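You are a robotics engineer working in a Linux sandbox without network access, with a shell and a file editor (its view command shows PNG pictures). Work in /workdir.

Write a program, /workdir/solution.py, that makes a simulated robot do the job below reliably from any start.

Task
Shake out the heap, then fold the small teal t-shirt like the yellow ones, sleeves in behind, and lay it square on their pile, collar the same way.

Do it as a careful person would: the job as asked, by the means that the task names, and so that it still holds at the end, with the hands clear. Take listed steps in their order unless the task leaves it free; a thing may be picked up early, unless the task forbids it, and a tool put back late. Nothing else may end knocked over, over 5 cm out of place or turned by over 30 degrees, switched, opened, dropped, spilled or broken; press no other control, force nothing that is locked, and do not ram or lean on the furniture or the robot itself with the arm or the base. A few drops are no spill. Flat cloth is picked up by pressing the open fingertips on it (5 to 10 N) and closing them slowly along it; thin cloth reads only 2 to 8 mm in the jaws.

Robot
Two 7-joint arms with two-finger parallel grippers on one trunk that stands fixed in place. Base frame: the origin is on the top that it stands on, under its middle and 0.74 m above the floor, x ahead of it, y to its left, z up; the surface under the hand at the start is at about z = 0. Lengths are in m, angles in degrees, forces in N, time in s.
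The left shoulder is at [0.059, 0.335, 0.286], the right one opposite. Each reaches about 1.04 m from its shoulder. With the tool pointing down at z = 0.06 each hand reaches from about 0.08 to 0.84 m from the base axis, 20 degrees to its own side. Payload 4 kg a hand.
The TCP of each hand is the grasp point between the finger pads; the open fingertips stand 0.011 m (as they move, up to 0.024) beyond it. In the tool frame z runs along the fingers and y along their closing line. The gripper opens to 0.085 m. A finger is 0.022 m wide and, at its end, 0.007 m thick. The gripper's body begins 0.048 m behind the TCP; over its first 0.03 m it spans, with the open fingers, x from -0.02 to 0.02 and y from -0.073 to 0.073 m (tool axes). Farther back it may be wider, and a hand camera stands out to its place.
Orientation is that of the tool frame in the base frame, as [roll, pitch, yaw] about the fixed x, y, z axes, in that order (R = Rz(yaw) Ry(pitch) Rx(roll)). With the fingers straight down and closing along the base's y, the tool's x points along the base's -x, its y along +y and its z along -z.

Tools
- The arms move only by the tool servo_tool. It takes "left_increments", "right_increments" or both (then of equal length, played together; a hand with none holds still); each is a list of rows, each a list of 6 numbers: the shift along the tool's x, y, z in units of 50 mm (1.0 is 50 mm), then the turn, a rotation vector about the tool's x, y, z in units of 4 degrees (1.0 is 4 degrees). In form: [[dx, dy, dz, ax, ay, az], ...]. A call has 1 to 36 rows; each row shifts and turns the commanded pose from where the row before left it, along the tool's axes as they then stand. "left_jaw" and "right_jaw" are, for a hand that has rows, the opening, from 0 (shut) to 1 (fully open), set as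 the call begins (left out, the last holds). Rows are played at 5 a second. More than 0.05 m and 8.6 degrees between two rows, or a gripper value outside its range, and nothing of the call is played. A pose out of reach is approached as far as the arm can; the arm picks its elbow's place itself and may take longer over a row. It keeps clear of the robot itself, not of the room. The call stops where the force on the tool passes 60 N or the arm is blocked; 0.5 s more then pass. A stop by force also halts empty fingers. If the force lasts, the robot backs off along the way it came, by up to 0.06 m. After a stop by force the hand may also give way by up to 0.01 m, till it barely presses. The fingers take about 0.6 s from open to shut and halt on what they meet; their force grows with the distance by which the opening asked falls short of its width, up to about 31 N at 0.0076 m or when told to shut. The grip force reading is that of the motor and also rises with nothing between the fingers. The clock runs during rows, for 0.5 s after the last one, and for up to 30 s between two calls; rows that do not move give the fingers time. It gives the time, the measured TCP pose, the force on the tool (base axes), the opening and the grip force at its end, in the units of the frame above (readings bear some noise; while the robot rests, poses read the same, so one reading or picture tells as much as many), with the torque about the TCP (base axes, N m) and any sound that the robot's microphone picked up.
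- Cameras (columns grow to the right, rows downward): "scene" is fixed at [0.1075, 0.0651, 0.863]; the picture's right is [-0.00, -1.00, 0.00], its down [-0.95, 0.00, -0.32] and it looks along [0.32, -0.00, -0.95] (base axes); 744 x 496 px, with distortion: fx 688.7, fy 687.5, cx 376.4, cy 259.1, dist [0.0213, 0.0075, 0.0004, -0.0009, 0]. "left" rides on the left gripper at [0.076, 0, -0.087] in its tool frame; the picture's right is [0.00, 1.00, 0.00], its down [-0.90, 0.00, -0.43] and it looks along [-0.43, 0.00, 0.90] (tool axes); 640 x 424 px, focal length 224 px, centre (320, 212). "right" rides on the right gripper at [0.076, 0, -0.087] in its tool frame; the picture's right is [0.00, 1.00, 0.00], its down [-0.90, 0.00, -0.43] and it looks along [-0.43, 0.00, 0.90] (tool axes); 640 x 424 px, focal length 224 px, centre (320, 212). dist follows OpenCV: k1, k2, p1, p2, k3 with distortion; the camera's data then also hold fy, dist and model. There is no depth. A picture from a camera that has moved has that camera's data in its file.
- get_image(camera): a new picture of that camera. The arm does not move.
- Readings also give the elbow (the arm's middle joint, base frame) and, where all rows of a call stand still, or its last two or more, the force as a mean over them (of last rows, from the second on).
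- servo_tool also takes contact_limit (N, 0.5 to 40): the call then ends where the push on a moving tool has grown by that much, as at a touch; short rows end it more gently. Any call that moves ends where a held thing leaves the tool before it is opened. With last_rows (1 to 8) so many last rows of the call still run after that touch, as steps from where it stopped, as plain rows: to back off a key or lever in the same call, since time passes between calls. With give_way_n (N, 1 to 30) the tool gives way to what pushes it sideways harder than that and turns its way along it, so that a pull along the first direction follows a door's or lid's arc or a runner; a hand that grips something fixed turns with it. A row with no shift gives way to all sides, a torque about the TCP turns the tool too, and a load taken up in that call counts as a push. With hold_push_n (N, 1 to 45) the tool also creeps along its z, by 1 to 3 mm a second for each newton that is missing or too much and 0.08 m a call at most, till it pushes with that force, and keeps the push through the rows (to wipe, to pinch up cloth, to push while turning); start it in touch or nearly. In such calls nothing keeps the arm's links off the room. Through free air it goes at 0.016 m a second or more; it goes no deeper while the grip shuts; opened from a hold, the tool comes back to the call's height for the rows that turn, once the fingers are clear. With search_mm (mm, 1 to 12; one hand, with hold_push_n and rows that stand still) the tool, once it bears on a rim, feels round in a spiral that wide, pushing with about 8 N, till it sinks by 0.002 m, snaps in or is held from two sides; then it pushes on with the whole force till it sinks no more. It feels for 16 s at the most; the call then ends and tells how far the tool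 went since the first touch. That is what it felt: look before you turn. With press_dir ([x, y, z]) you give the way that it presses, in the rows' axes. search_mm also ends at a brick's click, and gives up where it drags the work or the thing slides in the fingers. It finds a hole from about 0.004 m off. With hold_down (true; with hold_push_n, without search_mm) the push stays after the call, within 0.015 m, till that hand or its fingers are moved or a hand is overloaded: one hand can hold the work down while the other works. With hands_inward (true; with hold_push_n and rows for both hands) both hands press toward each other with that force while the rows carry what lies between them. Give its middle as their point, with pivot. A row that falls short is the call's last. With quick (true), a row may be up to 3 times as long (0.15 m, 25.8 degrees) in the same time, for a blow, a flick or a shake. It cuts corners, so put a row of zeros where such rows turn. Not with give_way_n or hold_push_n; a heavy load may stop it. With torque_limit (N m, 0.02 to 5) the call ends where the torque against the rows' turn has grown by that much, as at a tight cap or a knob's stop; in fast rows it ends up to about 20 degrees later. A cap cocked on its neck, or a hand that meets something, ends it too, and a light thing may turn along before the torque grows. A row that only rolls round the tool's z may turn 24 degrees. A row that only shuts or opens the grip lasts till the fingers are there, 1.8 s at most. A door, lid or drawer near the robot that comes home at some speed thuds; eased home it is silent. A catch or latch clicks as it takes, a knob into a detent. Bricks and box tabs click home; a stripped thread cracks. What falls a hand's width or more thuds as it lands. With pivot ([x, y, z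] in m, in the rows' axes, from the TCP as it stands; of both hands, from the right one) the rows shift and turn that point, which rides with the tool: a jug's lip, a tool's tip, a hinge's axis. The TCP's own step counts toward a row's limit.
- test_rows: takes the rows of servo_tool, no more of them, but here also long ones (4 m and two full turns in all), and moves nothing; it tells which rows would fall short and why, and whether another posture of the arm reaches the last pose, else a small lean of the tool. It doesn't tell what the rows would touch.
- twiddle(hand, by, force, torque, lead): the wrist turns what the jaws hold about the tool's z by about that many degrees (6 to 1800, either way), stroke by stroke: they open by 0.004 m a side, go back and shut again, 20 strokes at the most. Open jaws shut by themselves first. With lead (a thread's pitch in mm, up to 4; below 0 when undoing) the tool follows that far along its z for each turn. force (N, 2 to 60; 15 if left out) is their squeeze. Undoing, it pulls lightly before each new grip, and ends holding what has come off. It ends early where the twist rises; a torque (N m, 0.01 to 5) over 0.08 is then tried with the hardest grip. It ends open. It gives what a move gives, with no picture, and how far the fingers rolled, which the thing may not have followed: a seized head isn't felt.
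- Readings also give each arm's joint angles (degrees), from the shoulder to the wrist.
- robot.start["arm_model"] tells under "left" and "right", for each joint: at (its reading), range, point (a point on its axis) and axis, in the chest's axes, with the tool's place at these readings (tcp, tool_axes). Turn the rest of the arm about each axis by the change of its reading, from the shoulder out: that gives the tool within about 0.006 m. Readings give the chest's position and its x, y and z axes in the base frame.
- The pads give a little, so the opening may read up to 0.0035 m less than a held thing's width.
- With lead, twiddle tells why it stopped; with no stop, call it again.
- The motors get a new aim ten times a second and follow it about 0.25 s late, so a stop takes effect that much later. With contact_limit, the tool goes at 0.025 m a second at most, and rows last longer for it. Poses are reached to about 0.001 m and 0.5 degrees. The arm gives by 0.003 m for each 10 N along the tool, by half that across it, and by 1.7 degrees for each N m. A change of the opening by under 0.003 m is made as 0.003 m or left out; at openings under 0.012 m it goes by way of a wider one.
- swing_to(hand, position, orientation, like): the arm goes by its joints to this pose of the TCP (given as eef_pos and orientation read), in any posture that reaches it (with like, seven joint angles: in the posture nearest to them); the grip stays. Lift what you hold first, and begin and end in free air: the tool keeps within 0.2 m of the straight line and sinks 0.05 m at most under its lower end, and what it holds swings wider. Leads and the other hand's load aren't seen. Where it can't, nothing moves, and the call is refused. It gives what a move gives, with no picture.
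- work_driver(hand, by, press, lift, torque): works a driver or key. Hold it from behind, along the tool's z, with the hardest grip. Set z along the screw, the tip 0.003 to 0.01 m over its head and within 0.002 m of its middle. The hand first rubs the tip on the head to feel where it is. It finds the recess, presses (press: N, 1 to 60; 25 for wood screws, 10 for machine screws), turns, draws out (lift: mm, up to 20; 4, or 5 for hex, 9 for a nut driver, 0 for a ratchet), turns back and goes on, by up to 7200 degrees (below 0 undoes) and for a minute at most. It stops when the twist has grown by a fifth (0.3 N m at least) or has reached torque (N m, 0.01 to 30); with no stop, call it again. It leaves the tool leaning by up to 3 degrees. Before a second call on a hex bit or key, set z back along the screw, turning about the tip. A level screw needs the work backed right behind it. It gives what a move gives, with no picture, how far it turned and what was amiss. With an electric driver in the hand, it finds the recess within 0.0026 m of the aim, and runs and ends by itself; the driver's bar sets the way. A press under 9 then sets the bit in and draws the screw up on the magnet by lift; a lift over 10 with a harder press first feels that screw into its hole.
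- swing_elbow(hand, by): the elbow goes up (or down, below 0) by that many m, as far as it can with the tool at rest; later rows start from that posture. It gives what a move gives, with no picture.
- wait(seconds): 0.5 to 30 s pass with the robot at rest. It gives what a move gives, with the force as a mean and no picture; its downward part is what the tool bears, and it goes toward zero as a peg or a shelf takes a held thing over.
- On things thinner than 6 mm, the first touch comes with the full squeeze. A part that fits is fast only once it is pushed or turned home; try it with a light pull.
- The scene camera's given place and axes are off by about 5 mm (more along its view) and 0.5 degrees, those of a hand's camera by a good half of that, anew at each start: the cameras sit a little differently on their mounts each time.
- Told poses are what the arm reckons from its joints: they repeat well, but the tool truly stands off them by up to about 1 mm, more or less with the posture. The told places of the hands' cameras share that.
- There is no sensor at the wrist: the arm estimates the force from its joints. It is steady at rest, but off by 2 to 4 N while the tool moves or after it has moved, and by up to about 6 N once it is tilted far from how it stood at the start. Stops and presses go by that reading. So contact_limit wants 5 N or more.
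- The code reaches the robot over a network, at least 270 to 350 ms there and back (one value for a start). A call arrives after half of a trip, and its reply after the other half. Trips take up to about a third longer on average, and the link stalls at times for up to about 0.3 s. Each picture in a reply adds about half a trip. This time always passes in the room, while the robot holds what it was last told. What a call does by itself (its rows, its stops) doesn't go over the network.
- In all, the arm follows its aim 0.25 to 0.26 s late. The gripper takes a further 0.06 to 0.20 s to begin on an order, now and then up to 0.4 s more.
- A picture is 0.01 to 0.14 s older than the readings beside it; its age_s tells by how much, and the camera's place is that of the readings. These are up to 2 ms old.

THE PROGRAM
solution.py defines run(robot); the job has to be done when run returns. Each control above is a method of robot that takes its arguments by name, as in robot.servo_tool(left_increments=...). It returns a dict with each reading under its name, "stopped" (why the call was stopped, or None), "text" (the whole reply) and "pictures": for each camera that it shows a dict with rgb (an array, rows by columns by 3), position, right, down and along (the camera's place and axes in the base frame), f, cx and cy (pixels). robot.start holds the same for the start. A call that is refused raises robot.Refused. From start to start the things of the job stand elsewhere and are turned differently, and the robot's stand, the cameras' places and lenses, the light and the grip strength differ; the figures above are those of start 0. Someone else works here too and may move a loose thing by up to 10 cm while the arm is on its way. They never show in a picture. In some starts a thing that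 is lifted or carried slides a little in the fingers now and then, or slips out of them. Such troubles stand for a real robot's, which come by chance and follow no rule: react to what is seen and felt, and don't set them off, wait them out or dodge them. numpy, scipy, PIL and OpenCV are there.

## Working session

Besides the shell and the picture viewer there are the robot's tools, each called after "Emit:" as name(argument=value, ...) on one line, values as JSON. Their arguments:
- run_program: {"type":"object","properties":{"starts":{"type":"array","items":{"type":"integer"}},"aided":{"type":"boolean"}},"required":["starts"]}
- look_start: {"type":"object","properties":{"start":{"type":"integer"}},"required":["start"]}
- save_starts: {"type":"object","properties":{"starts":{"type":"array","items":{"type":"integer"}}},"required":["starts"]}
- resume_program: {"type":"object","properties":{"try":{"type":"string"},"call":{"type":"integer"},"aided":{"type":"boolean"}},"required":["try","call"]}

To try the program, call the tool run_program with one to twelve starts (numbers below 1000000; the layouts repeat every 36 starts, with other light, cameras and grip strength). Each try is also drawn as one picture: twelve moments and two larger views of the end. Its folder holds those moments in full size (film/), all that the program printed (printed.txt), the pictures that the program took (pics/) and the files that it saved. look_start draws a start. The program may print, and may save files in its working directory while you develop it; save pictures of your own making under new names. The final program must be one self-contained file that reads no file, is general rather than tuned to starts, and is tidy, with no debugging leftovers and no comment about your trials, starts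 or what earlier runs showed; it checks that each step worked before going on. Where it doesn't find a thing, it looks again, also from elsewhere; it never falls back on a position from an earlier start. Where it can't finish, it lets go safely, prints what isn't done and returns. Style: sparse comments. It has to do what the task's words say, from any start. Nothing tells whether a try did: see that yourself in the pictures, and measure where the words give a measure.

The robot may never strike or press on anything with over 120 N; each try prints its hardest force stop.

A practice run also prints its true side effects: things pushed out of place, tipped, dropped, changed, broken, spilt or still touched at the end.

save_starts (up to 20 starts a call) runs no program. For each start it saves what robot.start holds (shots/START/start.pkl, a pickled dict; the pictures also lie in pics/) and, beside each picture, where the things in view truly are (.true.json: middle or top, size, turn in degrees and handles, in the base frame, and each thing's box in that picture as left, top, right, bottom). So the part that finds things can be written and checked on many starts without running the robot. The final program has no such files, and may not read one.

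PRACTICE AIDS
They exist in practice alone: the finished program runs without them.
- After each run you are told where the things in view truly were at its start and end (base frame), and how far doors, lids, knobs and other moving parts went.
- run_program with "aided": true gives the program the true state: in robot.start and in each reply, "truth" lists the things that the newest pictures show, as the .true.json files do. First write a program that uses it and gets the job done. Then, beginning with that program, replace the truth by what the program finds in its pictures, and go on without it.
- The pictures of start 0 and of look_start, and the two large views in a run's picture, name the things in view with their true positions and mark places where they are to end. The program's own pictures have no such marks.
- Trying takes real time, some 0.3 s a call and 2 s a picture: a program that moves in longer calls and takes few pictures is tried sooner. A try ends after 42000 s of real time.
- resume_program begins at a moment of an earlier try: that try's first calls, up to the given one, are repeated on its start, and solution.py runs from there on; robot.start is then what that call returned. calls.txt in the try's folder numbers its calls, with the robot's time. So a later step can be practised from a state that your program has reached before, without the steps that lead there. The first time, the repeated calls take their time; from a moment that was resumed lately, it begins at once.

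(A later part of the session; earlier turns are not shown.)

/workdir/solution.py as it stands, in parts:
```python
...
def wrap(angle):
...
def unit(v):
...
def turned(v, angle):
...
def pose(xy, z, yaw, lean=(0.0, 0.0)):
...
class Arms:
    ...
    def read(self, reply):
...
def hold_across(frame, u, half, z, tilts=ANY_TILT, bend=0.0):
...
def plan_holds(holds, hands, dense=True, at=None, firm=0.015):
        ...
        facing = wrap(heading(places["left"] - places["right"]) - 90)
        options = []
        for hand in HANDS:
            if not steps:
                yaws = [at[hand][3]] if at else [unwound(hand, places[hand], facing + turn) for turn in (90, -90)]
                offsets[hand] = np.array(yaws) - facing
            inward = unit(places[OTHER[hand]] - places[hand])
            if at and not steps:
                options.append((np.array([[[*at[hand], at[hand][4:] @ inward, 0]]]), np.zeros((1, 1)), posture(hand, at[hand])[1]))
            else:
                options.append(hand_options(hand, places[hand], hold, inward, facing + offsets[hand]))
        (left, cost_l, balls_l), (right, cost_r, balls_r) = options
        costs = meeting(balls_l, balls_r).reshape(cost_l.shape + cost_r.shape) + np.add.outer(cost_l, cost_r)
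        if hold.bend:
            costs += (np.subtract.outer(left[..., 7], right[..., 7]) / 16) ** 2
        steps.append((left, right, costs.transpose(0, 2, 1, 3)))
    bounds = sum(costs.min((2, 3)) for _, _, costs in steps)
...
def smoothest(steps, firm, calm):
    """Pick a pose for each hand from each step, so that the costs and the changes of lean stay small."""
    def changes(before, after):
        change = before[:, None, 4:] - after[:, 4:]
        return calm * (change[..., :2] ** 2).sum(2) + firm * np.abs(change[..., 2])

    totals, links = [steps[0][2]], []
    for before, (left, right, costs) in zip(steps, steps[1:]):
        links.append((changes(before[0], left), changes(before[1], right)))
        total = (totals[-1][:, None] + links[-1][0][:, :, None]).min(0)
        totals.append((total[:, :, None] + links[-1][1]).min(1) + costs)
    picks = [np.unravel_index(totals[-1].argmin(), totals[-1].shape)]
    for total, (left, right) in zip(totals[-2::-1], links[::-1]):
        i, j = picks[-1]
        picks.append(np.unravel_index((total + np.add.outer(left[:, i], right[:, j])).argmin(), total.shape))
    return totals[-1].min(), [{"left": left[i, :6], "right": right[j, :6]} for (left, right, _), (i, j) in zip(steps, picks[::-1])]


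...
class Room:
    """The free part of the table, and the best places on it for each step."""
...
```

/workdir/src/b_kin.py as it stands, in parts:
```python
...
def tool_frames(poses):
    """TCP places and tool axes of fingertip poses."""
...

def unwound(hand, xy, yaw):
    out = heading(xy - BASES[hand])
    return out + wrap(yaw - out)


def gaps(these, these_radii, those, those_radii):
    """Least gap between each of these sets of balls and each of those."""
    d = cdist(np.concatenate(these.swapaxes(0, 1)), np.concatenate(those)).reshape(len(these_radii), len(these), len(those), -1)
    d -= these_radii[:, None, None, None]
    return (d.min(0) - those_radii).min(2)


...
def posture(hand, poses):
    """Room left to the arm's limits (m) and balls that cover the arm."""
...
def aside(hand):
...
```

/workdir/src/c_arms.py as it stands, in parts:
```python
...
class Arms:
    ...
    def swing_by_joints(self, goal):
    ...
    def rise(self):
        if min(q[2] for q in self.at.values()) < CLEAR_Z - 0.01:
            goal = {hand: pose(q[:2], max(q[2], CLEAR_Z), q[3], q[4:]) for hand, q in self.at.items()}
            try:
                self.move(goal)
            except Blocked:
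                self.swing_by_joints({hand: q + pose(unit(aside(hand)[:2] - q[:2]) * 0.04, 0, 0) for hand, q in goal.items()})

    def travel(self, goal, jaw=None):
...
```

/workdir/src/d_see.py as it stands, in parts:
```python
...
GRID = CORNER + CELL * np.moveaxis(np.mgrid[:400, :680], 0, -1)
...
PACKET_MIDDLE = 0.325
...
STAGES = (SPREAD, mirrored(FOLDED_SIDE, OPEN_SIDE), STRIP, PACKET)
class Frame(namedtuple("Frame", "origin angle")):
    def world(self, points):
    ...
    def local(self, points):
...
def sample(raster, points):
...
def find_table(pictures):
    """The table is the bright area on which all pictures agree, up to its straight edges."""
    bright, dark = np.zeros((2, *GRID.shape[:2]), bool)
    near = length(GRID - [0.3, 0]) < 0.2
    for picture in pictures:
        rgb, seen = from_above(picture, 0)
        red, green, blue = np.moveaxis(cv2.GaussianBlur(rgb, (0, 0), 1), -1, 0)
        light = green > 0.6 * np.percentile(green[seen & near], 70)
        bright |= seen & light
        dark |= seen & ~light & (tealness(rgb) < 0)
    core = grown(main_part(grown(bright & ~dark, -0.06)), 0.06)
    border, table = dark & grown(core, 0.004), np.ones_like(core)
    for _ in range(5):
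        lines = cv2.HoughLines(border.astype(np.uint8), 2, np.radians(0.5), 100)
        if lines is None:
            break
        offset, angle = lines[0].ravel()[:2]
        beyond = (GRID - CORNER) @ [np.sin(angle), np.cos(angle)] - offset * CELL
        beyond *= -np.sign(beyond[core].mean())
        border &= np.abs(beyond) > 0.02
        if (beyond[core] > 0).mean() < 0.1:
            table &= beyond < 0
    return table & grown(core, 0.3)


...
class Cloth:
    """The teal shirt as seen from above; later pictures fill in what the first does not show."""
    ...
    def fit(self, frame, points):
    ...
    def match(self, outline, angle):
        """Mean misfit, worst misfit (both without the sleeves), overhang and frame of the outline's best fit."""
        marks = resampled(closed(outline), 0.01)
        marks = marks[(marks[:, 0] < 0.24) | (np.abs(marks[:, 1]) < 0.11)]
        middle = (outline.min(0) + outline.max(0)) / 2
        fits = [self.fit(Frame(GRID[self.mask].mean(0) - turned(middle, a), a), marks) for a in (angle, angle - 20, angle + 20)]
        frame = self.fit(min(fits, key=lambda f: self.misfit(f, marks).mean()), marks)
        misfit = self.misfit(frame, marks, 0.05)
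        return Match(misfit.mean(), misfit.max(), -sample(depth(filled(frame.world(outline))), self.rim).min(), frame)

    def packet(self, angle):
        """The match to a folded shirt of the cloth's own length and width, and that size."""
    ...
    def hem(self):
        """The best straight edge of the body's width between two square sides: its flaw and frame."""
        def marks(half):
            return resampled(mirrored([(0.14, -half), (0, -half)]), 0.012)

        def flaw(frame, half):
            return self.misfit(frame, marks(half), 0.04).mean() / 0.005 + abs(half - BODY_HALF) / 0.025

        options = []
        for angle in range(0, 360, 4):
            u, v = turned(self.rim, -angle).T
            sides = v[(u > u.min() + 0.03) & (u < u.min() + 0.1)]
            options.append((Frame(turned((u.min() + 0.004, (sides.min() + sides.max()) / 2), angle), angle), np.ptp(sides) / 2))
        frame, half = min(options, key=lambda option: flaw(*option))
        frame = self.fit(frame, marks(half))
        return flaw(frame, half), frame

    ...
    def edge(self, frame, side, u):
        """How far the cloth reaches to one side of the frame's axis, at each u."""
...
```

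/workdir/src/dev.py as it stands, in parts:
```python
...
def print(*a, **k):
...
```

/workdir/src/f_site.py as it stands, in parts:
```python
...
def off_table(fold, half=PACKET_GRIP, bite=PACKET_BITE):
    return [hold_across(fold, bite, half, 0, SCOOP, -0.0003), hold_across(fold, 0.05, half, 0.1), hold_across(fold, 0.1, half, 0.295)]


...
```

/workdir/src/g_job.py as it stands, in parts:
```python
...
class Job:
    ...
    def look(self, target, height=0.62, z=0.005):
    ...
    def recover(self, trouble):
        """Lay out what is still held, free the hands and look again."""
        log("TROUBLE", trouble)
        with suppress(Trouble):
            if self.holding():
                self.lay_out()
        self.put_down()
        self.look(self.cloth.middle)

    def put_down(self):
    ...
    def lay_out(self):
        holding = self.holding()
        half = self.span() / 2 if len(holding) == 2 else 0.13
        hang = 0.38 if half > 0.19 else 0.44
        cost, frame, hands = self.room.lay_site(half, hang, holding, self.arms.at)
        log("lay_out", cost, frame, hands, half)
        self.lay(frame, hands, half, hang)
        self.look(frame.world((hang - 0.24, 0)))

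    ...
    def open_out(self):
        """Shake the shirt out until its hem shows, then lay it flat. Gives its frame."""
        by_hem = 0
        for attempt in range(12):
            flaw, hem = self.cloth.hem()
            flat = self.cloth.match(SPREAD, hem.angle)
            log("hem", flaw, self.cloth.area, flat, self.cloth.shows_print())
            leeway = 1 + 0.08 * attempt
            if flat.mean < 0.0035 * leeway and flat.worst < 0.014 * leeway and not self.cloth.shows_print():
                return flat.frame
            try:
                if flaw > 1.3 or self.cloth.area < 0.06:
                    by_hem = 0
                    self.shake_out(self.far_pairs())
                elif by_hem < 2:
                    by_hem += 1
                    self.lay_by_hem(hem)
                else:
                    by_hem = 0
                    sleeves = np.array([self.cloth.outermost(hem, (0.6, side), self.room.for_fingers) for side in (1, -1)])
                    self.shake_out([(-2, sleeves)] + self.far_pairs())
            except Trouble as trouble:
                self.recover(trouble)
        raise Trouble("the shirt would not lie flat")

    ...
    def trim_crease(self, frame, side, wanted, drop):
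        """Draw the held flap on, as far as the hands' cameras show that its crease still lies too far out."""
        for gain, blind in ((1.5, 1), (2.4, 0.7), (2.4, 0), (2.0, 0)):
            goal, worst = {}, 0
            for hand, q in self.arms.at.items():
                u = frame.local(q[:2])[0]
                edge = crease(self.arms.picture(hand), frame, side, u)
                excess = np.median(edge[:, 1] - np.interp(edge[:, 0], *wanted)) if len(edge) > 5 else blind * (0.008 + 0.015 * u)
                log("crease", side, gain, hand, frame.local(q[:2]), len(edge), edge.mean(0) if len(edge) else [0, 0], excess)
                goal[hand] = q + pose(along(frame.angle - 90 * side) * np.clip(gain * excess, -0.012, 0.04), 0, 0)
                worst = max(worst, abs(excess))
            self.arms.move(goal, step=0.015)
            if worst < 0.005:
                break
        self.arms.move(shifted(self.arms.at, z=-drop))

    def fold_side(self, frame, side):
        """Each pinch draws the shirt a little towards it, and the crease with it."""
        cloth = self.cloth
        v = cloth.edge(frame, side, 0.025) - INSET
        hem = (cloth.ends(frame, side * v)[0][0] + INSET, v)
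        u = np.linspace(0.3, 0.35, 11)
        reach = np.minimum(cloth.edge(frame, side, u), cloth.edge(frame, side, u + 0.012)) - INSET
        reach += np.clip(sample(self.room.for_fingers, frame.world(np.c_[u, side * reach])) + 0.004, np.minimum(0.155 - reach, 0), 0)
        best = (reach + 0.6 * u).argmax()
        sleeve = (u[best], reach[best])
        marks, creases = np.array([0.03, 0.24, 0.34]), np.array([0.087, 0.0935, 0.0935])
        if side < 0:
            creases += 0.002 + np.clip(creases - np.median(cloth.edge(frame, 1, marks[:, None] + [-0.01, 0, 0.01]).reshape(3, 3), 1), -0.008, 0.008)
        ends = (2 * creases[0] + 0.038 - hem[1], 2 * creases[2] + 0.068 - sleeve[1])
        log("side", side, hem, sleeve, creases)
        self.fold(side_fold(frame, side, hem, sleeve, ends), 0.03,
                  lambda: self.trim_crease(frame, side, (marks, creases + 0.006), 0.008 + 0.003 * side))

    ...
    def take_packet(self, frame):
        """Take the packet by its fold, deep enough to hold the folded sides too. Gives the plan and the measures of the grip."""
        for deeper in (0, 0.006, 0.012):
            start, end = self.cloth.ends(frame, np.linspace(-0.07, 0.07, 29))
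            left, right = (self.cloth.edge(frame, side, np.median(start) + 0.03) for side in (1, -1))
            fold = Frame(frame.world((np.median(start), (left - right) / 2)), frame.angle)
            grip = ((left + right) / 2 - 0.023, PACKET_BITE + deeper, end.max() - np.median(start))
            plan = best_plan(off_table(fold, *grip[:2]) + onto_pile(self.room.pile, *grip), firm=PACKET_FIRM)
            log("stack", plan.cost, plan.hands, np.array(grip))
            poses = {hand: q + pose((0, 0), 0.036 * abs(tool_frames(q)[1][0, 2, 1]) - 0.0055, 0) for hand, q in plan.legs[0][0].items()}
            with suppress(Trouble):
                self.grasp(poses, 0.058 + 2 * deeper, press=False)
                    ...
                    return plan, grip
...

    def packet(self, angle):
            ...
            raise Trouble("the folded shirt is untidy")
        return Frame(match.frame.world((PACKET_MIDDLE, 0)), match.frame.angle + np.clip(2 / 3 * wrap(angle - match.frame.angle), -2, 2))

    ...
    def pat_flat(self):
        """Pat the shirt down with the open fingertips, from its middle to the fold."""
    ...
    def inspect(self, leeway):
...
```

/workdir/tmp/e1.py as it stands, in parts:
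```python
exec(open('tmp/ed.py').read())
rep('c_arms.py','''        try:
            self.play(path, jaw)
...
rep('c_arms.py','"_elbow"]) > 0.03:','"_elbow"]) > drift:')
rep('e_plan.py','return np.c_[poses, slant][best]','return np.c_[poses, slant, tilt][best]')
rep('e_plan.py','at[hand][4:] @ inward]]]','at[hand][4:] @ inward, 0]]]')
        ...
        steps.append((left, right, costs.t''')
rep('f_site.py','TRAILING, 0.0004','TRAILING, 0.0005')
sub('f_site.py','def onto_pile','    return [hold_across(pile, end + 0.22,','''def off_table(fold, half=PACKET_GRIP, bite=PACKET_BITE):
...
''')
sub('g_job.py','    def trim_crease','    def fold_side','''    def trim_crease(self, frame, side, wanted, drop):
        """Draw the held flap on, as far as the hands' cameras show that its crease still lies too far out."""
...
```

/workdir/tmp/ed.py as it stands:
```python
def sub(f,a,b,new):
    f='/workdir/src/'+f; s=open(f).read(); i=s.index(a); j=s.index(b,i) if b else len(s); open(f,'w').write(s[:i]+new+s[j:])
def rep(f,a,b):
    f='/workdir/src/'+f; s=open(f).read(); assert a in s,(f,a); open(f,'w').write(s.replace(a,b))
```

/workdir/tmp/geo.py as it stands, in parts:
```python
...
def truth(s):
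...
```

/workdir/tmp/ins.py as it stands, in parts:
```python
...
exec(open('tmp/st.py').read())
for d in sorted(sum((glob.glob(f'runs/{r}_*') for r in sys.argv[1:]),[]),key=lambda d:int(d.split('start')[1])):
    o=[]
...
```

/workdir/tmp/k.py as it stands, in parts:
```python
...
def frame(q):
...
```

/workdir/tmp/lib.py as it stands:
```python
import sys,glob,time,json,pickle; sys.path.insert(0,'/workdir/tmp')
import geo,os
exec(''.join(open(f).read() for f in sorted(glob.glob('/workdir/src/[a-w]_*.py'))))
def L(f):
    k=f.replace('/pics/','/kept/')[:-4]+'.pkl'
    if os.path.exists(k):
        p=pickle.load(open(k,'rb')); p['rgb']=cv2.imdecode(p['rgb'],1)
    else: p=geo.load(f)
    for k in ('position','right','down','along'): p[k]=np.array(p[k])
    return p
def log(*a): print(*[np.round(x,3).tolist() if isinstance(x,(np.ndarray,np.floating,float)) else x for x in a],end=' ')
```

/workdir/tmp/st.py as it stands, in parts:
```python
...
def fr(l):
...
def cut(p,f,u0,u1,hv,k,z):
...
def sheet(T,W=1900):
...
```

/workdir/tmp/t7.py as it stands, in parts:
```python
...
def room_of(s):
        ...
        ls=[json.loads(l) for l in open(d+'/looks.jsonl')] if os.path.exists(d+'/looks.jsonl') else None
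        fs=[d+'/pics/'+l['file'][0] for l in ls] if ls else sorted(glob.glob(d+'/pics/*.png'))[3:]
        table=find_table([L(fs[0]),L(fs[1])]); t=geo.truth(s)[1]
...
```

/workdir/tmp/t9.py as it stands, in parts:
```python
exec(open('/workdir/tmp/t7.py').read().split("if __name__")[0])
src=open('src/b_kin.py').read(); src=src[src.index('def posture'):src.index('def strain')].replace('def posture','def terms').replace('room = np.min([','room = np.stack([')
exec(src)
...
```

```bash
cd /workdir && python - <<'E'
exec(open('tmp/ed.py').read())
rep('g_job.py','flat.mean < 0.0035 * leeway and flat.worst < 0.014 * leeway','flat.mean < 0.0038 * leeway and flat.worst < 0.0145 * leeway')
rep('g_job.py','cost, frame, hands = self.room.lay_site','_, frame, hands = self.room.lay_site')
rep('g_job.py','log("lay_out", cost,','log("lay_out", _,')
rep('g_job.py','''        log("TROUBLE", trouble)
        with suppress''','''        print(f"Going on from a fresh look: {trouble}.")
        with suppress''')
rep('g_job.py','''                log("TROUBLE", trouble)
            if stage < 2:''','''                print(f"Checking the fold: {trouble}.")
            if stage < 2:''')
rep('g_job.py','''    except Trouble as trouble:
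        with suppress(Trouble):
            job.put_down()''','''    except Exception as trouble:
        with suppress(Trouble):
            job.put_down()''')
rep('d_see.py','(u > u.min() + 0.03) &','(u > u.min() + min(0.03, np.ptp(u) / 2)) &')
rep('g_job.py','''            creases += 0.002 + np.clip(creases - np.median(cloth.edge(frame, 1, marks[:, None] + [-0.01, 0, 0.01]).reshape(3, 3), 1), -0.008, 0.008)''','''            opposite = np.median([cloth.edge(frame, 1, marks + step) for step in (-0.01, 0, 0.01)], 0)
            creases += 0.002 + np.clip(creases - opposite, -0.008, 0.008)''')
rep('g_job.py','''        reach += np.clip(sample(self.room.for_fingers, frame.world(np.c_[u, side * reach])) + 0.004, np.minimum(0.155 - reach, 0), 0)''','''        free = sample(self.room.for_fingers, frame.world(np.c_[u, side * reach]))
        reach += np.clip(free + 0.004, np.minimum(0.155 - reach, 0), 0)''')
rep('g_job.py','''            poses = {hand: q + pose((0, 0), 0.036 * abs(tool_frames(q)[1][0, 2, 1]) - 0.0055, 0) for hand, q in plan.legs[0][0].items()}
''','''            poses = {hand: skimming(q) for hand, q in plan.legs[0][0].items()}
''')
rep('b_kin.py','def unwound(','''def skimming(q):
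    """The pose in which the lower of two tilted, open fingertips just meets the table."""
    return q + pose((0, 0), 0.036 * abs(tool_frames(q)[1][0, 2, 1]) - 0.0055, 0)


def unwound(''')
rep('g_job.py','''        return Frame(match.frame.world((PACKET_MIDDLE, 0)), match.frame.angle + np.clip(2 / 3 * wrap(angle - match.frame.angle), -2, 2))''','''        turn = np.clip(2 / 3 * wrap(angle - match.frame.angle), -2, 2)
        return Frame(match.frame.world((PACKET_MIDDLE, 0)), match.frame.angle + turn)''')
rep('g_job.py','''"""Each pinch draws the shirt a little towards it, and the crease with it."""''','''"""Fold one side in by its hem corner and its sleeve."""''')
rep('g_job.py','''"""Take the packet by its fold, deep enough to hold the folded sides too. Gives the plan and the measures of the grip."""''','''"""Take the packet by its fold, deep enough to hold the folded sides too. Gives the plan and the grip."""''')
rep('e_plan.py','''                options.append((np.array([[[*at[hand], at[hand][4:] @ inward, 0]]]), np.zeros((1, 1)), posture(hand, at[hand])[1]))''','''                taken = np.array([[[*at[hand], at[hand][4:] @ inward, 0]]])
                options.append((taken, np.zeros((1, 1)), posture(hand, at[hand])[1]))''')
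rep('e_plan.py','''    return totals[-1].min(), [{"left": left[i, :6], "right": right[j, :6]} for (left, right, _), (i, j) in zip(steps, picks[::-1])]''','''    path = [{"left": left[i, :6], "right": right[j, :6]} for (left, right, _), (i, j) in zip(steps, picks[::-1])]
    return totals[-1].min(), path''')
E
cat > build.sh <<'E'
if [ "$1" = dev ]; then cat src/[a-w]_*.py src/dev.py > solution.py; else cat src/[a-w]_*.py | grep -v '^ *log(' > solution.py; fi
python -m py_compile solution.py
E
sh build.sh; wc solution.py; awk 'length>125{print FILENAME":"NR": "length}' solution.py; grep -n 'log\b\|truth\|open(' solution.py; python -m pyflakes solution.py 2>&1 | head; python - <<'E'
import ast,re,collections,builtins
s=open('/workdir/solution.py').read(); t=ast.parse(s)
names=[n.name for n in ast.walk(t) if isinstance(n,(ast.FunctionDef,ast.ClassDef))]+[x.id for n in t.body if isinstance(n,ast.Assign) for tg in n.targets for x in ast.walk(tg) if isinstance(x,ast.Name)]
print('unused',[n for n in names if len(re.findall(r'\b'+n+r'\b',s))<2])
for f in ast.walk(t):
    if isinstance(f,ast.FunctionDef):
        st={x.id for x in ast.walk(f) if isinstance(x,ast.Name) and isinstance(x.ctx,ast.Store)}|{a.arg for a in f.args.args}; ld={x.id for x in ast.walk(f) if isinstance(x,ast.Name) and isinstance(x.ctx,ast.Load)}
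        if st-ld-{'_','self'}: print(f.name,st-ld)
allst={x.id for x in ast.walk(t) if isinstance(x,ast.Name) and isinstance(x.ctx,ast.Store)}|{a.arg for a in ast.walk(t) if isinstance(a,ast.arg)}|set(names)|set(dir(builtins))|{(a.asname or a.name) for n in ast.walk(t) if isinstance(n,(ast.Import,ast.ImportFrom)) for a in n.names}
print('undefined',{x.id for x in ast.walk(t) if isinstance(x,ast.Name)}-allst, re.findall(r'\n\n\n\n',s))
E
cat > tmp/t15.py <<'E'
__name__='x'
exec(open('tmp/st.py').read()); exec(open('tmp/t7.py').read())
def log(*a): pass
def side_views(j): pass
for d in sorted(glob.glob('runs/02[12]_*')):
    o=[]; s=int(d.split('start')[1])
    for l in open(d+'/log.txt'):
        m=re.match(r"  look \w+ \['(.*?)'",l)
        if m: pic=m[1]
        if l.startswith('pile'): P=fr(l)
        if l.startswith(('RESULT','stage 3')):
            j=Job.__new__(Job); tb=np.ones(GRID.shape[:2],bool); j.look=lambda t,h,z:Cloth([L(d+'/pics/'+pic)],tb,z)
            try:
                if l[0]=='R':
                    j.room=Room(tb,P)
                    class A:
                        def travel(*a): pass
                        def raise_elbows(): pass
                        def move(*a,**k): assert len(a)==40
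                    j.arms=A; j.pat_flat(); j.inspect(.021)
                else: j.cloth=j.look(0,0,.01); j.packet(fr(l).angle); skimming(pose((0,0),0,0,(10,5)))
                o.append('ok')
            except Trouble as t: o.append(str(t))
    if set(o)!={'ok'}: print(s,o)
E
python tmp/t15.py
```

```text
 1343  7627 65141 solution.py
solution.py:112: 128
solution.py:316: 126
solution.py:580: 128
solution.py:604: 128
solution.py:783: 134
solution.py:1204: 129
python3.13: No module named pyflakes
unused []
find_table {'red', 'blue', '_'}
undefined {'refusal'} []
123 ['ok', 'its edges are off those of the pile', 'ok', 'ok']
110 ['ok', 'ok', 'it did not keep its shape']
113 ['the folded shirt is untidy', 'ok', 'ok', 'ok']
120 ['ok', 'ok', 'it did not keep its shape']
140 ['ok', 'ok', 'it did not keep its shape']
```

```bash
cd /workdir && python - <<'E'
exec(open('tmp/ed.py').read())
rep('b_kin.py','''    d = cdist(np.concatenate(these.swapaxes(0, 1)), np.concatenate(those)).reshape(len(these_radii), len(these), len(those), -1)
''','''    d = cdist(np.concatenate(these.swapaxes(0, 1)), np.concatenate(those))
    d = d.reshape(len(these_radii), len(these), len(those), -1)
''')
rep('c_arms.py','''                self.swing_by_joints({hand: q + pose(unit(aside(hand)[:2] - q[:2]) * 0.04, 0, 0) for hand, q in goal.items()})''','''                self.swing_by_joints({hand: q + pose(unit(aside(hand)[:2] - q[:2]) * 0.04, 0, 0)
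                                      for hand, q in goal.items()})''')
rep('d_see.py','''        red, green, blue = np.moveaxis(cv2.GaussianBlur(rgb, (0, 0), 1), -1, 0)
        light''','''        green = cv2.GaussianBlur(rgb, (0, 0), 1)[..., 1]
        light''')
rep('d_see.py','''        fits = [self.fit(Frame(GRID[self.mask].mean(0) - turned(middle, a), a), marks) for a in (angle, angle - 20, angle + 20)]''','''        centre = GRID[self.mask].mean(0)
        fits = [self.fit(Frame(centre - turned(middle, a), a), marks) for a in (angle, angle - 20, angle + 20)]''')
rep('d_see.py','''            options.append((Frame(turned((u.min() + 0.004, (sides.min() + sides.max()) / 2), angle), angle), np.ptp(sides) / 2))''','''            origin = turned((u.min() + 0.004, (sides.min() + sides.max()) / 2), angle)
            options.append((Frame(origin, angle), np.ptp(sides) / 2))''')
rep('f_site.py','''hold_across(fold, 0.05, half, 0.1), hold_across(fold, 0.1,''','''hold_across(fold, 0.05, half, 0.1),
            hold_across(fold, 0.1,''')
rep('g_job.py','''                excess = np.median(edge[:, 1] - np.interp(edge[:, 0], *wanted)) if len(edge) > 5 else blind * (0.008 + 0.015 * u)''','''                if len(edge) > 5:
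                    excess = np.median(edge[:, 1] - np.interp(edge[:, 0], *wanted))
                else:
                    excess = blind * (0.008 + 0.015 * u)''')
E
sh build.sh; cp -r src old/src_023; python tmp/t15.py | wc -l; python tmp/t12.py 5; python -c "
exec(open('tmp/lib.py').read())
c=Cloth([L('runs/022_start139/pics/'+[f for f in sorted(os.listdir('runs/022_start139/kept')) if f[:3]=='116'][0][:-3]+'png')],np.ones(GRID.shape[:2],bool)); f=c.match(STAGES[1],c.hem()[1].angle).frame; print(np.median([c.edge(f,1,np.array([.03,.24,.34])+s) for s in (-.01,0,.01)],0))"; md5sum solution.py
```

```text
5
5 16.8 (0.15 -0.24   49) tr  4.4 st 0.5 10 20|10 10 > 10 20|-20 -20 || 24.7 (0.16 -0.26   49) tr  4.4 st 0.5 10 20|10 10 > 10 20|-20 -20 32s
[0.083 0.091 0.09 ]
c6d9bca5ac987be70337c70884f984d8  solution.py
```

Emit:
run_program(starts=[1008,1011,1014,1017,1020,1023,1026,1029,1032,1035,1038,1041])

```text
start 1008: the program ran to its end; ended at 381 s after 179 calls; force stops 0; side effects: none; picture: runs/023_start1008/film.png
truly, at the start (base frame, m): small teal t-shirt middle [0.406, -0.019, 0.031], its own corners (two of the hem, then the upper outer ends) [[0.439, -0.012, 0.008], [0.415, -0.002, 0.001], [0.36, 0.074, 0.001], [0.42, -0.122, 0.002]], the middle of its top edge [0.361, -0.03, 0.002], 21% lying open; folded yellow t-shirt middle [0.414, 0.267, 0.031], turned 88.0 degrees; folded yellow t-shirt middle [0.415, 0.277, 0.01], turned 86.0 degrees
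truly, at the end (base frame, m): small teal t-shirt middle [0.432, 0.268, 0.054], its own corners (two of the hem, then the upper outer ends) [[0.352, 0.23, 0.048], [0.342, 0.315, 0.05], [0.405, 0.338, 0.06], [0.43, 0.215, 0.061]], the middle of its top edge [0.314, 0.257, 0.043], 29% lying open; folded yellow t-shirt middle [0.414, 0.267, 0.031], turned 88.0 degrees; folded yellow t-shirt middle [0.415, 0.277, 0.01], turned 86.0 degrees

start 1011: the program ran to its end; ended at 322 s after 157 calls; force stops 0; side effects: none; picture: runs/023_start1011/film.png
truly, at the start (base frame, m): small teal t-shirt middle [0.305, -0.041, 0.031], its own corners (two of the hem, then the upper outer ends) [[0.335, -0.055, 0.008], [0.322, -0.032, 0.001], [0.323, 0.062, 0.001], [0.254, -0.131, 0.002]], the middle of its top edge [0.261, -0.023, 0.002], 21% lying open; folded yellow t-shirt middle [0.526, 0.163, 0.031], turned 35.0 degrees; folded yellow t-shirt middle [0.537, 0.17, 0.01], turned 33.0 degrees
truly, at the end (base frame, m): small teal t-shirt middle [0.534, 0.153, 0.053], its own corners (two of the hem, then the upper outer ends) [[0.46, 0.196, 0.047], [0.522, 0.237, 0.049], [0.5, 0.184, 0.057], [0.474, 0.163, 0.058]], the middle of its top edge [0.465, 0.258, 0.043], 30% lying open

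start 1014: the program ran to its end; ended at 394 s after 192 calls; force stops 0; side effects: none; picture: runs/023_start1014/film.png
truly, at the start (base frame, m): small teal t-shirt middle [0.297, 0.178, 0.031], its own corners (two of the hem, then the upper outer ends) [[0.329, 0.188, 0.008], [0.304, 0.196, 0.001], [0.243, 0.266, 0.001], [0.32, 0.077, 0.002]], the middle of its top edge [0.253, 0.162, 0.002], 22% lying open; folded yellow t-shirt middle [0.309, 0.481, 0.031], turned 89.0 degrees; folded yellow t-shirt middle [0.31, 0.492, 0.01], turned 86.0 degrees
truly, at the end (base frame, m): small teal t-shirt middle [0.304, 0.484, 0.053], its own corners (two of the hem, then the upper outer ends) [[0.227, 0.433, 0.044], [0.247, 0.526, 0.048], [0.247, 0.535, 0.047], [0.252, 0.485, 0.053]], the middle of its top edge [0.182, 0.471, 0.019], 30% lying open; folded yellow t-shirt middle [0.309, 0.481, 0.031], turned 89.0 degrees; folded yellow t-shirt middle [0.31, 0.492, 0.01], turned 86.0 degrees

start 1017: the program ran to its end; ended at 323 s after 166 calls; force stops 0; side effects: none; picture: runs/023_start1017/film.png
truly, at the start (base frame, m): small teal t-shirt middle [0.327, 0.023, 0.031], its own corners (two of the hem, then the upper outer ends) [[0.361, 0.023, 0.008], [0.339, 0.038, 0.001], [0.304, 0.125, 0.001], [0.316, -0.079, 0.002]], the middle of its top edge [0.28, 0.023, 0.002], 21% lying open; folded yellow t-shirt middle [0.497, 0.219, 0.031], turned 52.0 degrees; folded yellow t-shirt middle [0.499, 0.223, 0.01], turned 49.0 degrees
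truly, at the end (base frame, m): small teal t-shirt middle [0.5, 0.219, 0.054], its own corners (two of the hem, then the upper outer ends) [[0.401, 0.223, 0.046], [0.472, 0.277, 0.055], [0.454, 0.264, 0.05], [0.466, 0.213, 0.06]], the middle of its top edge [0.403, 0.291, 0.038], 29% lying open

start 1020: the program ran to its end; ended at 308 s after 157 calls; force stops 0; side effects: none; picture: runs/023_start1020/film.png
truly, at the start (base frame, m): small teal t-shirt middle [0.247, 0.071, 0.031], its own corners (two of the hem, then the upper outer ends) [[0.275, 0.053, 0.008], [0.265, 0.077, 0.001], [0.28, 0.17, 0.001], [0.184, -0.012, 0.002]], the middle of its top edge [0.207, 0.095, 0.002], 21% lying open; folded yellow t-shirt middle [0.458, 0.301, 0.031], turned 49.0 degrees; folded yellow t-shirt middle [0.461, 0.306, 0.01], turned 46.0 degrees
truly, at the end (base frame, m): small teal t-shirt middle [0.465, 0.295, 0.054], its own corners (two of the hem, then the upper outer ends) [[0.388, 0.31, 0.05], [0.443, 0.372, 0.045], [0.444, 0.322, 0.048], [0.42, 0.339, 0.064]], the middle of its top edge [0.37, 0.38, 0.044], 32% lying open; folded yellow t-shirt middle [0.458, 0.301, 0.031], turned 49.0 degrees; folded yellow t-shirt middle [0.461, 0.306, 0.01], turned 46.0 degrees

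start 1023: the program ran to its end; ended at 918 s after 430 calls; force stops 0; side effects: none; picture: runs/023_start1023/film.png
truly, at the start (base frame, m): small teal t-shirt middle [0.373, -0.054, 0.031], its own corners (two of the hem, then the upper outer ends) [[0.381, -0.021, 0.008], [0.361, -0.038, 0.001], [0.269, -0.054, 0.001], [0.471, -0.087, 0.002]], the middle of its top edge [0.363, -0.099, 0.002], 21% lying open; folded yellow t-shirt middle [0.183, 0.158, 0.031], turned 150.0 degrees; folded yellow t-shirt middle [0.179, 0.159, 0.01], turned 148.0 degrees
truly, at the end (base frame, m): small teal t-shirt middle [0.176, 0.169, 0.055], its own corners (two of the hem, then the upper outer ends) [[0.168, 0.083, 0.044], [0.112, 0.12, 0.046], [0.103, 0.172, 0.057], [0.202, 0.146, 0.061]], the middle of its top edge [0.111, 0.067, 0.043], 28% lying open
Going on from a fresh look: its edges are off those of the pile.
Going on from a fresh look: stopped in row 16 (right hand): the held thing left the tool; the commanded pose is now the measured one.

start 1026: the program ran to its end; ended at 435 s after 205 calls; force stops 0; side effects: none; picture: runs/023_start1026/film.png
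truly, at the start (base frame, m): small teal t-shirt middle [0.231, -0.071, 0.031], its own corners (two of the hem, then the upper outer ends) [[0.265, -0.072, 0.008], [0.243, -0.056, 0.001], [0.206, 0.03, 0.001], [0.222, -0.174, 0.002]], the middle of its top edge [0.184, -0.072, 0.002], 21% lying open; folded yellow t-shirt middle [0.302, 0.237, 0.031], turned 90.0 degrees; folded yellow t-shirt middle [0.303, 0.247, 0.01], turned 87.0 degrees
truly, at the end (base frame, m): small teal t-shirt middle [0.318, 0.235, 0.054], its own corners (two of the hem, then the upper outer ends) [[0.21, 0.197, 0.058], [0.229, 0.276, 0.06], [0.286, 0.198, 0.06], [0.31, 0.219, 0.055]], the middle of its top edge [0.201, 0.228, 0.048], 28% lying open; folded yellow t-shirt middle [0.302, 0.237, 0.031], turned 90.0 degrees

start 1029: the program ran to its end; ended at 534 s after 247 calls; force stops 0; side effects: none; picture: runs/023_start1029/film.png
truly, at the start (base frame, m): small teal t-shirt middle [0.307, 0.149, 0.031], its own corners (two of the hem, then the upper outer ends) [[0.281, 0.127, 0.008], [0.308, 0.13, 0.001], [0.391, 0.087, 0.001], [0.248, 0.234, 0.002]], the middle of its top edge [0.343, 0.18, 0.002], 21% lying open; folded yellow t-shirt middle [0.24, -0.104, 0.031], turned -87.0 degrees; folded yellow t-shirt middle [0.241, -0.111, 0.01], turned -89.0 degrees
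truly, at the end (base frame, m): small teal t-shirt middle [0.226, -0.108, 0.054], its own corners (two of the hem, then the upper outer ends) [[0.299, -0.066, 0.053], [0.301, -0.136, 0.045], [0.258, -0.078, 0.06], [0.25, -0.036, 0.054]], the middle of its top edge [0.354, -0.108, 0.043], 30% lying open

start 1032: the program ran to its end; ended at 373 s after 174 calls; force stops 0; side effects: none; picture: runs/023_start1032/film.png
truly, at the start (base frame, m): small teal t-shirt middle [0.339, -0.046, 0.031], its own corners (two of the hem, then the upper outer ends) [[0.372, -0.045, 0.008], [0.35, -0.031, 0.001], [0.308, 0.053, 0.001], [0.335, -0.15, 0.002]], the middle of its top edge [0.292, -0.05, 0.002], 21% lying open; folded yellow t-shirt middle [0.396, 0.226, 0.031], turned 102.0 degrees; folded yellow t-shirt middle [0.394, 0.228, 0.01], turned 99.0 degrees
truly, at the end (base frame, m): small teal t-shirt middle [0.409, 0.222, 0.053], its own corners (two of the hem, then the upper outer ends) [[0.336, 0.194, 0.05], [0.318, 0.236, 0.047], [0.385, 0.179, 0.062], [0.379, 0.141, 0.054]], the middle of its top edge [0.285, 0.207, 0.043], 28% lying open; folded yellow t-shirt middle [0.396, 0.226, 0.031], turned 102.0 degrees

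start 1035: the program ran to its end; ended at 430 s after 203 calls; force stops 0; side effects: none; picture: runs/023_start1035/film.png
truly, at the start (base frame, m): small teal t-shirt middle [0.371, 0.256, 0.031], its own corners (two of the hem, then the upper outer ends) [[0.404, 0.263, 0.008], [0.38, 0.273, 0.001], [0.325, 0.349, 0.001], [0.385, 0.153, 0.002]], the middle of its top edge [0.326, 0.245, 0.002], 22% lying open; folded yellow t-shirt middle [0.341, 0.555, 0.031], turned 118.0 degrees; folded yellow t-shirt middle [0.339, 0.567, 0.01], turned 116.0 degrees
truly, at the end (base frame, m): small teal t-shirt middle [0.347, 0.564, 0.054], its own corners (two of the hem, then the upper outer ends) [[0.298, 0.472, 0.043], [0.25, 0.575, 0.045], [0.3, 0.542, 0.065], [0.295, 0.539, 0.063]], the middle of its top edge [0.233, 0.52, 0.043], 29% lying open; folded yellow t-shirt middle [0.341, 0.555, 0.031], turned 118.0 degrees; folded yellow t-shirt middle [0.339, 0.567, 0.01], turned 116.0 degrees

start 1038: the program ran to its end; ended at 367 s after 168 calls; force stops 0; side effects: none; picture: runs/023_start1038/film.png
truly, at the start (base frame, m): small teal t-shirt middle [0.287, 0.115, 0.031], its own corners (two of the hem, then the upper outer ends) [[0.321, 0.121, 0.008], [0.296, 0.132, 0.001], [0.242, 0.208, 0.001], [0.3, 0.012, 0.002]], the middle of its top edge [0.242, 0.104, 0.002], 21% lying open; folded yellow t-shirt middle [0.277, 0.406, 0.031], turned 115.0 degrees; folded yellow t-shirt middle [0.275, 0.416, 0.01], turned 113.0 degrees
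truly, at the end (base frame, m): small teal t-shirt middle [0.286, 0.418, 0.055], its own corners (two of the hem, then the upper outer ends) [[0.243, 0.325, 0.057], [0.18, 0.433, 0.046], [0.239, 0.473, 0.059], [0.297, 0.334, 0.057]], the middle of its top edge [0.189, 0.361, 0.043], 29% lying open; folded yellow t-shirt middle [0.277, 0.406, 0.031], turned 115.0 degrees; folded yellow t-shirt middle [0.275, 0.416, 0.01], turned 113.0 degrees

start 1041: the program ran to its end; ended at 365 s after 176 calls; force stops 0; side effects: none; picture: runs/023_start1041/film.png
truly, at the start (base frame, m): small teal t-shirt middle [0.261, -0.075, 0.031], its own corners (two of the hem, then the upper outer ends) [[0.286, -0.052, 0.008], [0.26, -0.056, 0.001], [0.174, -0.017, 0.001], [0.323, -0.157, 0.002]], the middle of its top edge [0.226, -0.107, 0.002], 21% lying open; folded yellow t-shirt middle [0.285, 0.234, 0.031], turned 61.0 degrees; folded yellow t-shirt middle [0.292, 0.236, 0.01], turned 59.0 degrees
truly, at the end (base frame, m): small teal t-shirt middle [0.295, 0.23, 0.055], its own corners (two of the hem, then the upper outer ends) [[0.182, 0.22, 0.043], [0.247, 0.29, 0.047], [0.313, 0.309, 0.061], [0.252, 0.257, 0.047]], the middle of its top edge [0.182, 0.279, 0.043], 29% lying open
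```

```bash
cd /workdir; ls runs/023_start1014 runs/023_start1014/film; ls runs/023_start1014/pics | tail -3; cat runs/023_start1014/printed.txt | cut -c1-200 | tail -5; cat > tmp/jd.py <<'E'
__name__='x'
exec(open('tmp/st.py').read())
T=[]
for d in sorted(sum((glob.glob(f'runs/{r}_*') for r in sys.argv[1:]),[]),key=lambda d:int(d.split('start')[1])):
    s=int(d.split('start')[1]); t=geo.truth(s%36)[1]; P=Frame(np.array(t['centre'][:2]),t['yaw']+90)
    p=L(sorted(glob.glob(d+'/pics/*.png'),key=lambda f:int(os.path.basename(f).split('_')[0]))[-1]); k=1150
    o=cut(p,P,-.155,.155,.135,k,.05)
    cv2.rectangle(o,(int((.135-.0945)*k),int((.155-.1145)*k)),(int((.135+.0945)*k),int((.155+.1145)*k)),(0,0,255),1); cv2.putText(o,str(s),(2,13),0,.5,(0,0,0),1); T.append(o)
    c=Cloth([p],np.ones(GRID.shape[:2],bool),.054); m,size=c.packet(P.angle); r=P.local(c.rim); i=lambda x:np.round(np.array(x)*1e3).astype(int).tolist()
    print(s,'beyond pile edge fold/collar/right/left',i([-r[:,0].min()-.1145,r[:,0].max()-.1145,-r[:,1].min()-.0945,r[:,1].max()-.0945]),'size',i(size),'box',i(np.ptp(m.frame.local(c.rim),axis=0)),'over',i(m.overhang),'print',i(m.frame.local(GRID[c.pattern].mean(0))[1]),'turn %.0f'%wrap(m.frame.angle-P.angle))
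sheet(T)
E
python tmp/jd.py 023
```

```text
runs/023_start1014:
calls.txt
film
film.png
pics
printed.txt
solution.py

runs/023_start1014/film:
00_0s.png
01_24s.png
02_42s.png
03_60s.png
04_80s.png
05_130s.png
06_163s.png
07_194s.png
08_231s.png
09_275s.png
10_339s.png
11_394s.png
206_scene.png
222_left.json
222_left.png
1008 beyond pile edge fold/collar/right/left [17, -9, 5, -1] size [232, 184] box [232, 195] over 12 print 5 turn 3
1011 beyond pile edge fold/collar/right/left [8, -2, 9, -2] size [234, 185] box [234, 194] over 15 print 4 turn -2
1014 beyond pile edge fold/collar/right/left [-12, 13, 11, 5] size [229, 196] box [230, 205] over 6 print 10 turn 1
1017 beyond pile edge fold/collar/right/left [-1, 0, 12, -4] size [228, 187] box [228, 197] over 9 print 0 turn 2
1020 beyond pile edge fold/collar/right/left [3, 5, 7, 1] size [236, 193] box [236, 197] over 5 print 3 turn -1
1023 beyond pile edge fold/collar/right/left [-7, 6, 12, -10] size [225, 179] box [225, 184] over 9 print 0 turn -3
1026 beyond pile edge fold/collar/right/left [9, -13, 6, -3] size [223, 184] box [223, 189] over 11 print 6 turn -2
1029 beyond pile edge fold/collar/right/left [8, 0, 9, -4] size [239, 191] box [236, 194] over 5 print -4 turn 1
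1032 beyond pile edge fold/collar/right/left [3, 1, -5, 0] size [234, 180] box [234, 184] over 9 print -1 turn -2
1035 beyond pile edge fold/collar/right/left [0, 0, 8, -3] size [230, 192] box [229, 193] over 8 print -4 turn -1
1038 beyond pile edge fold/collar/right/left [6, -7, 17, -3] size [227, 193] box [228, 205] over 6 print -3 turn 2
1041 beyond pile edge fold/collar/right/left [1, 6, 1, 3] size [234, 181] box [234, 186] over 6 print 2 turn 6
```

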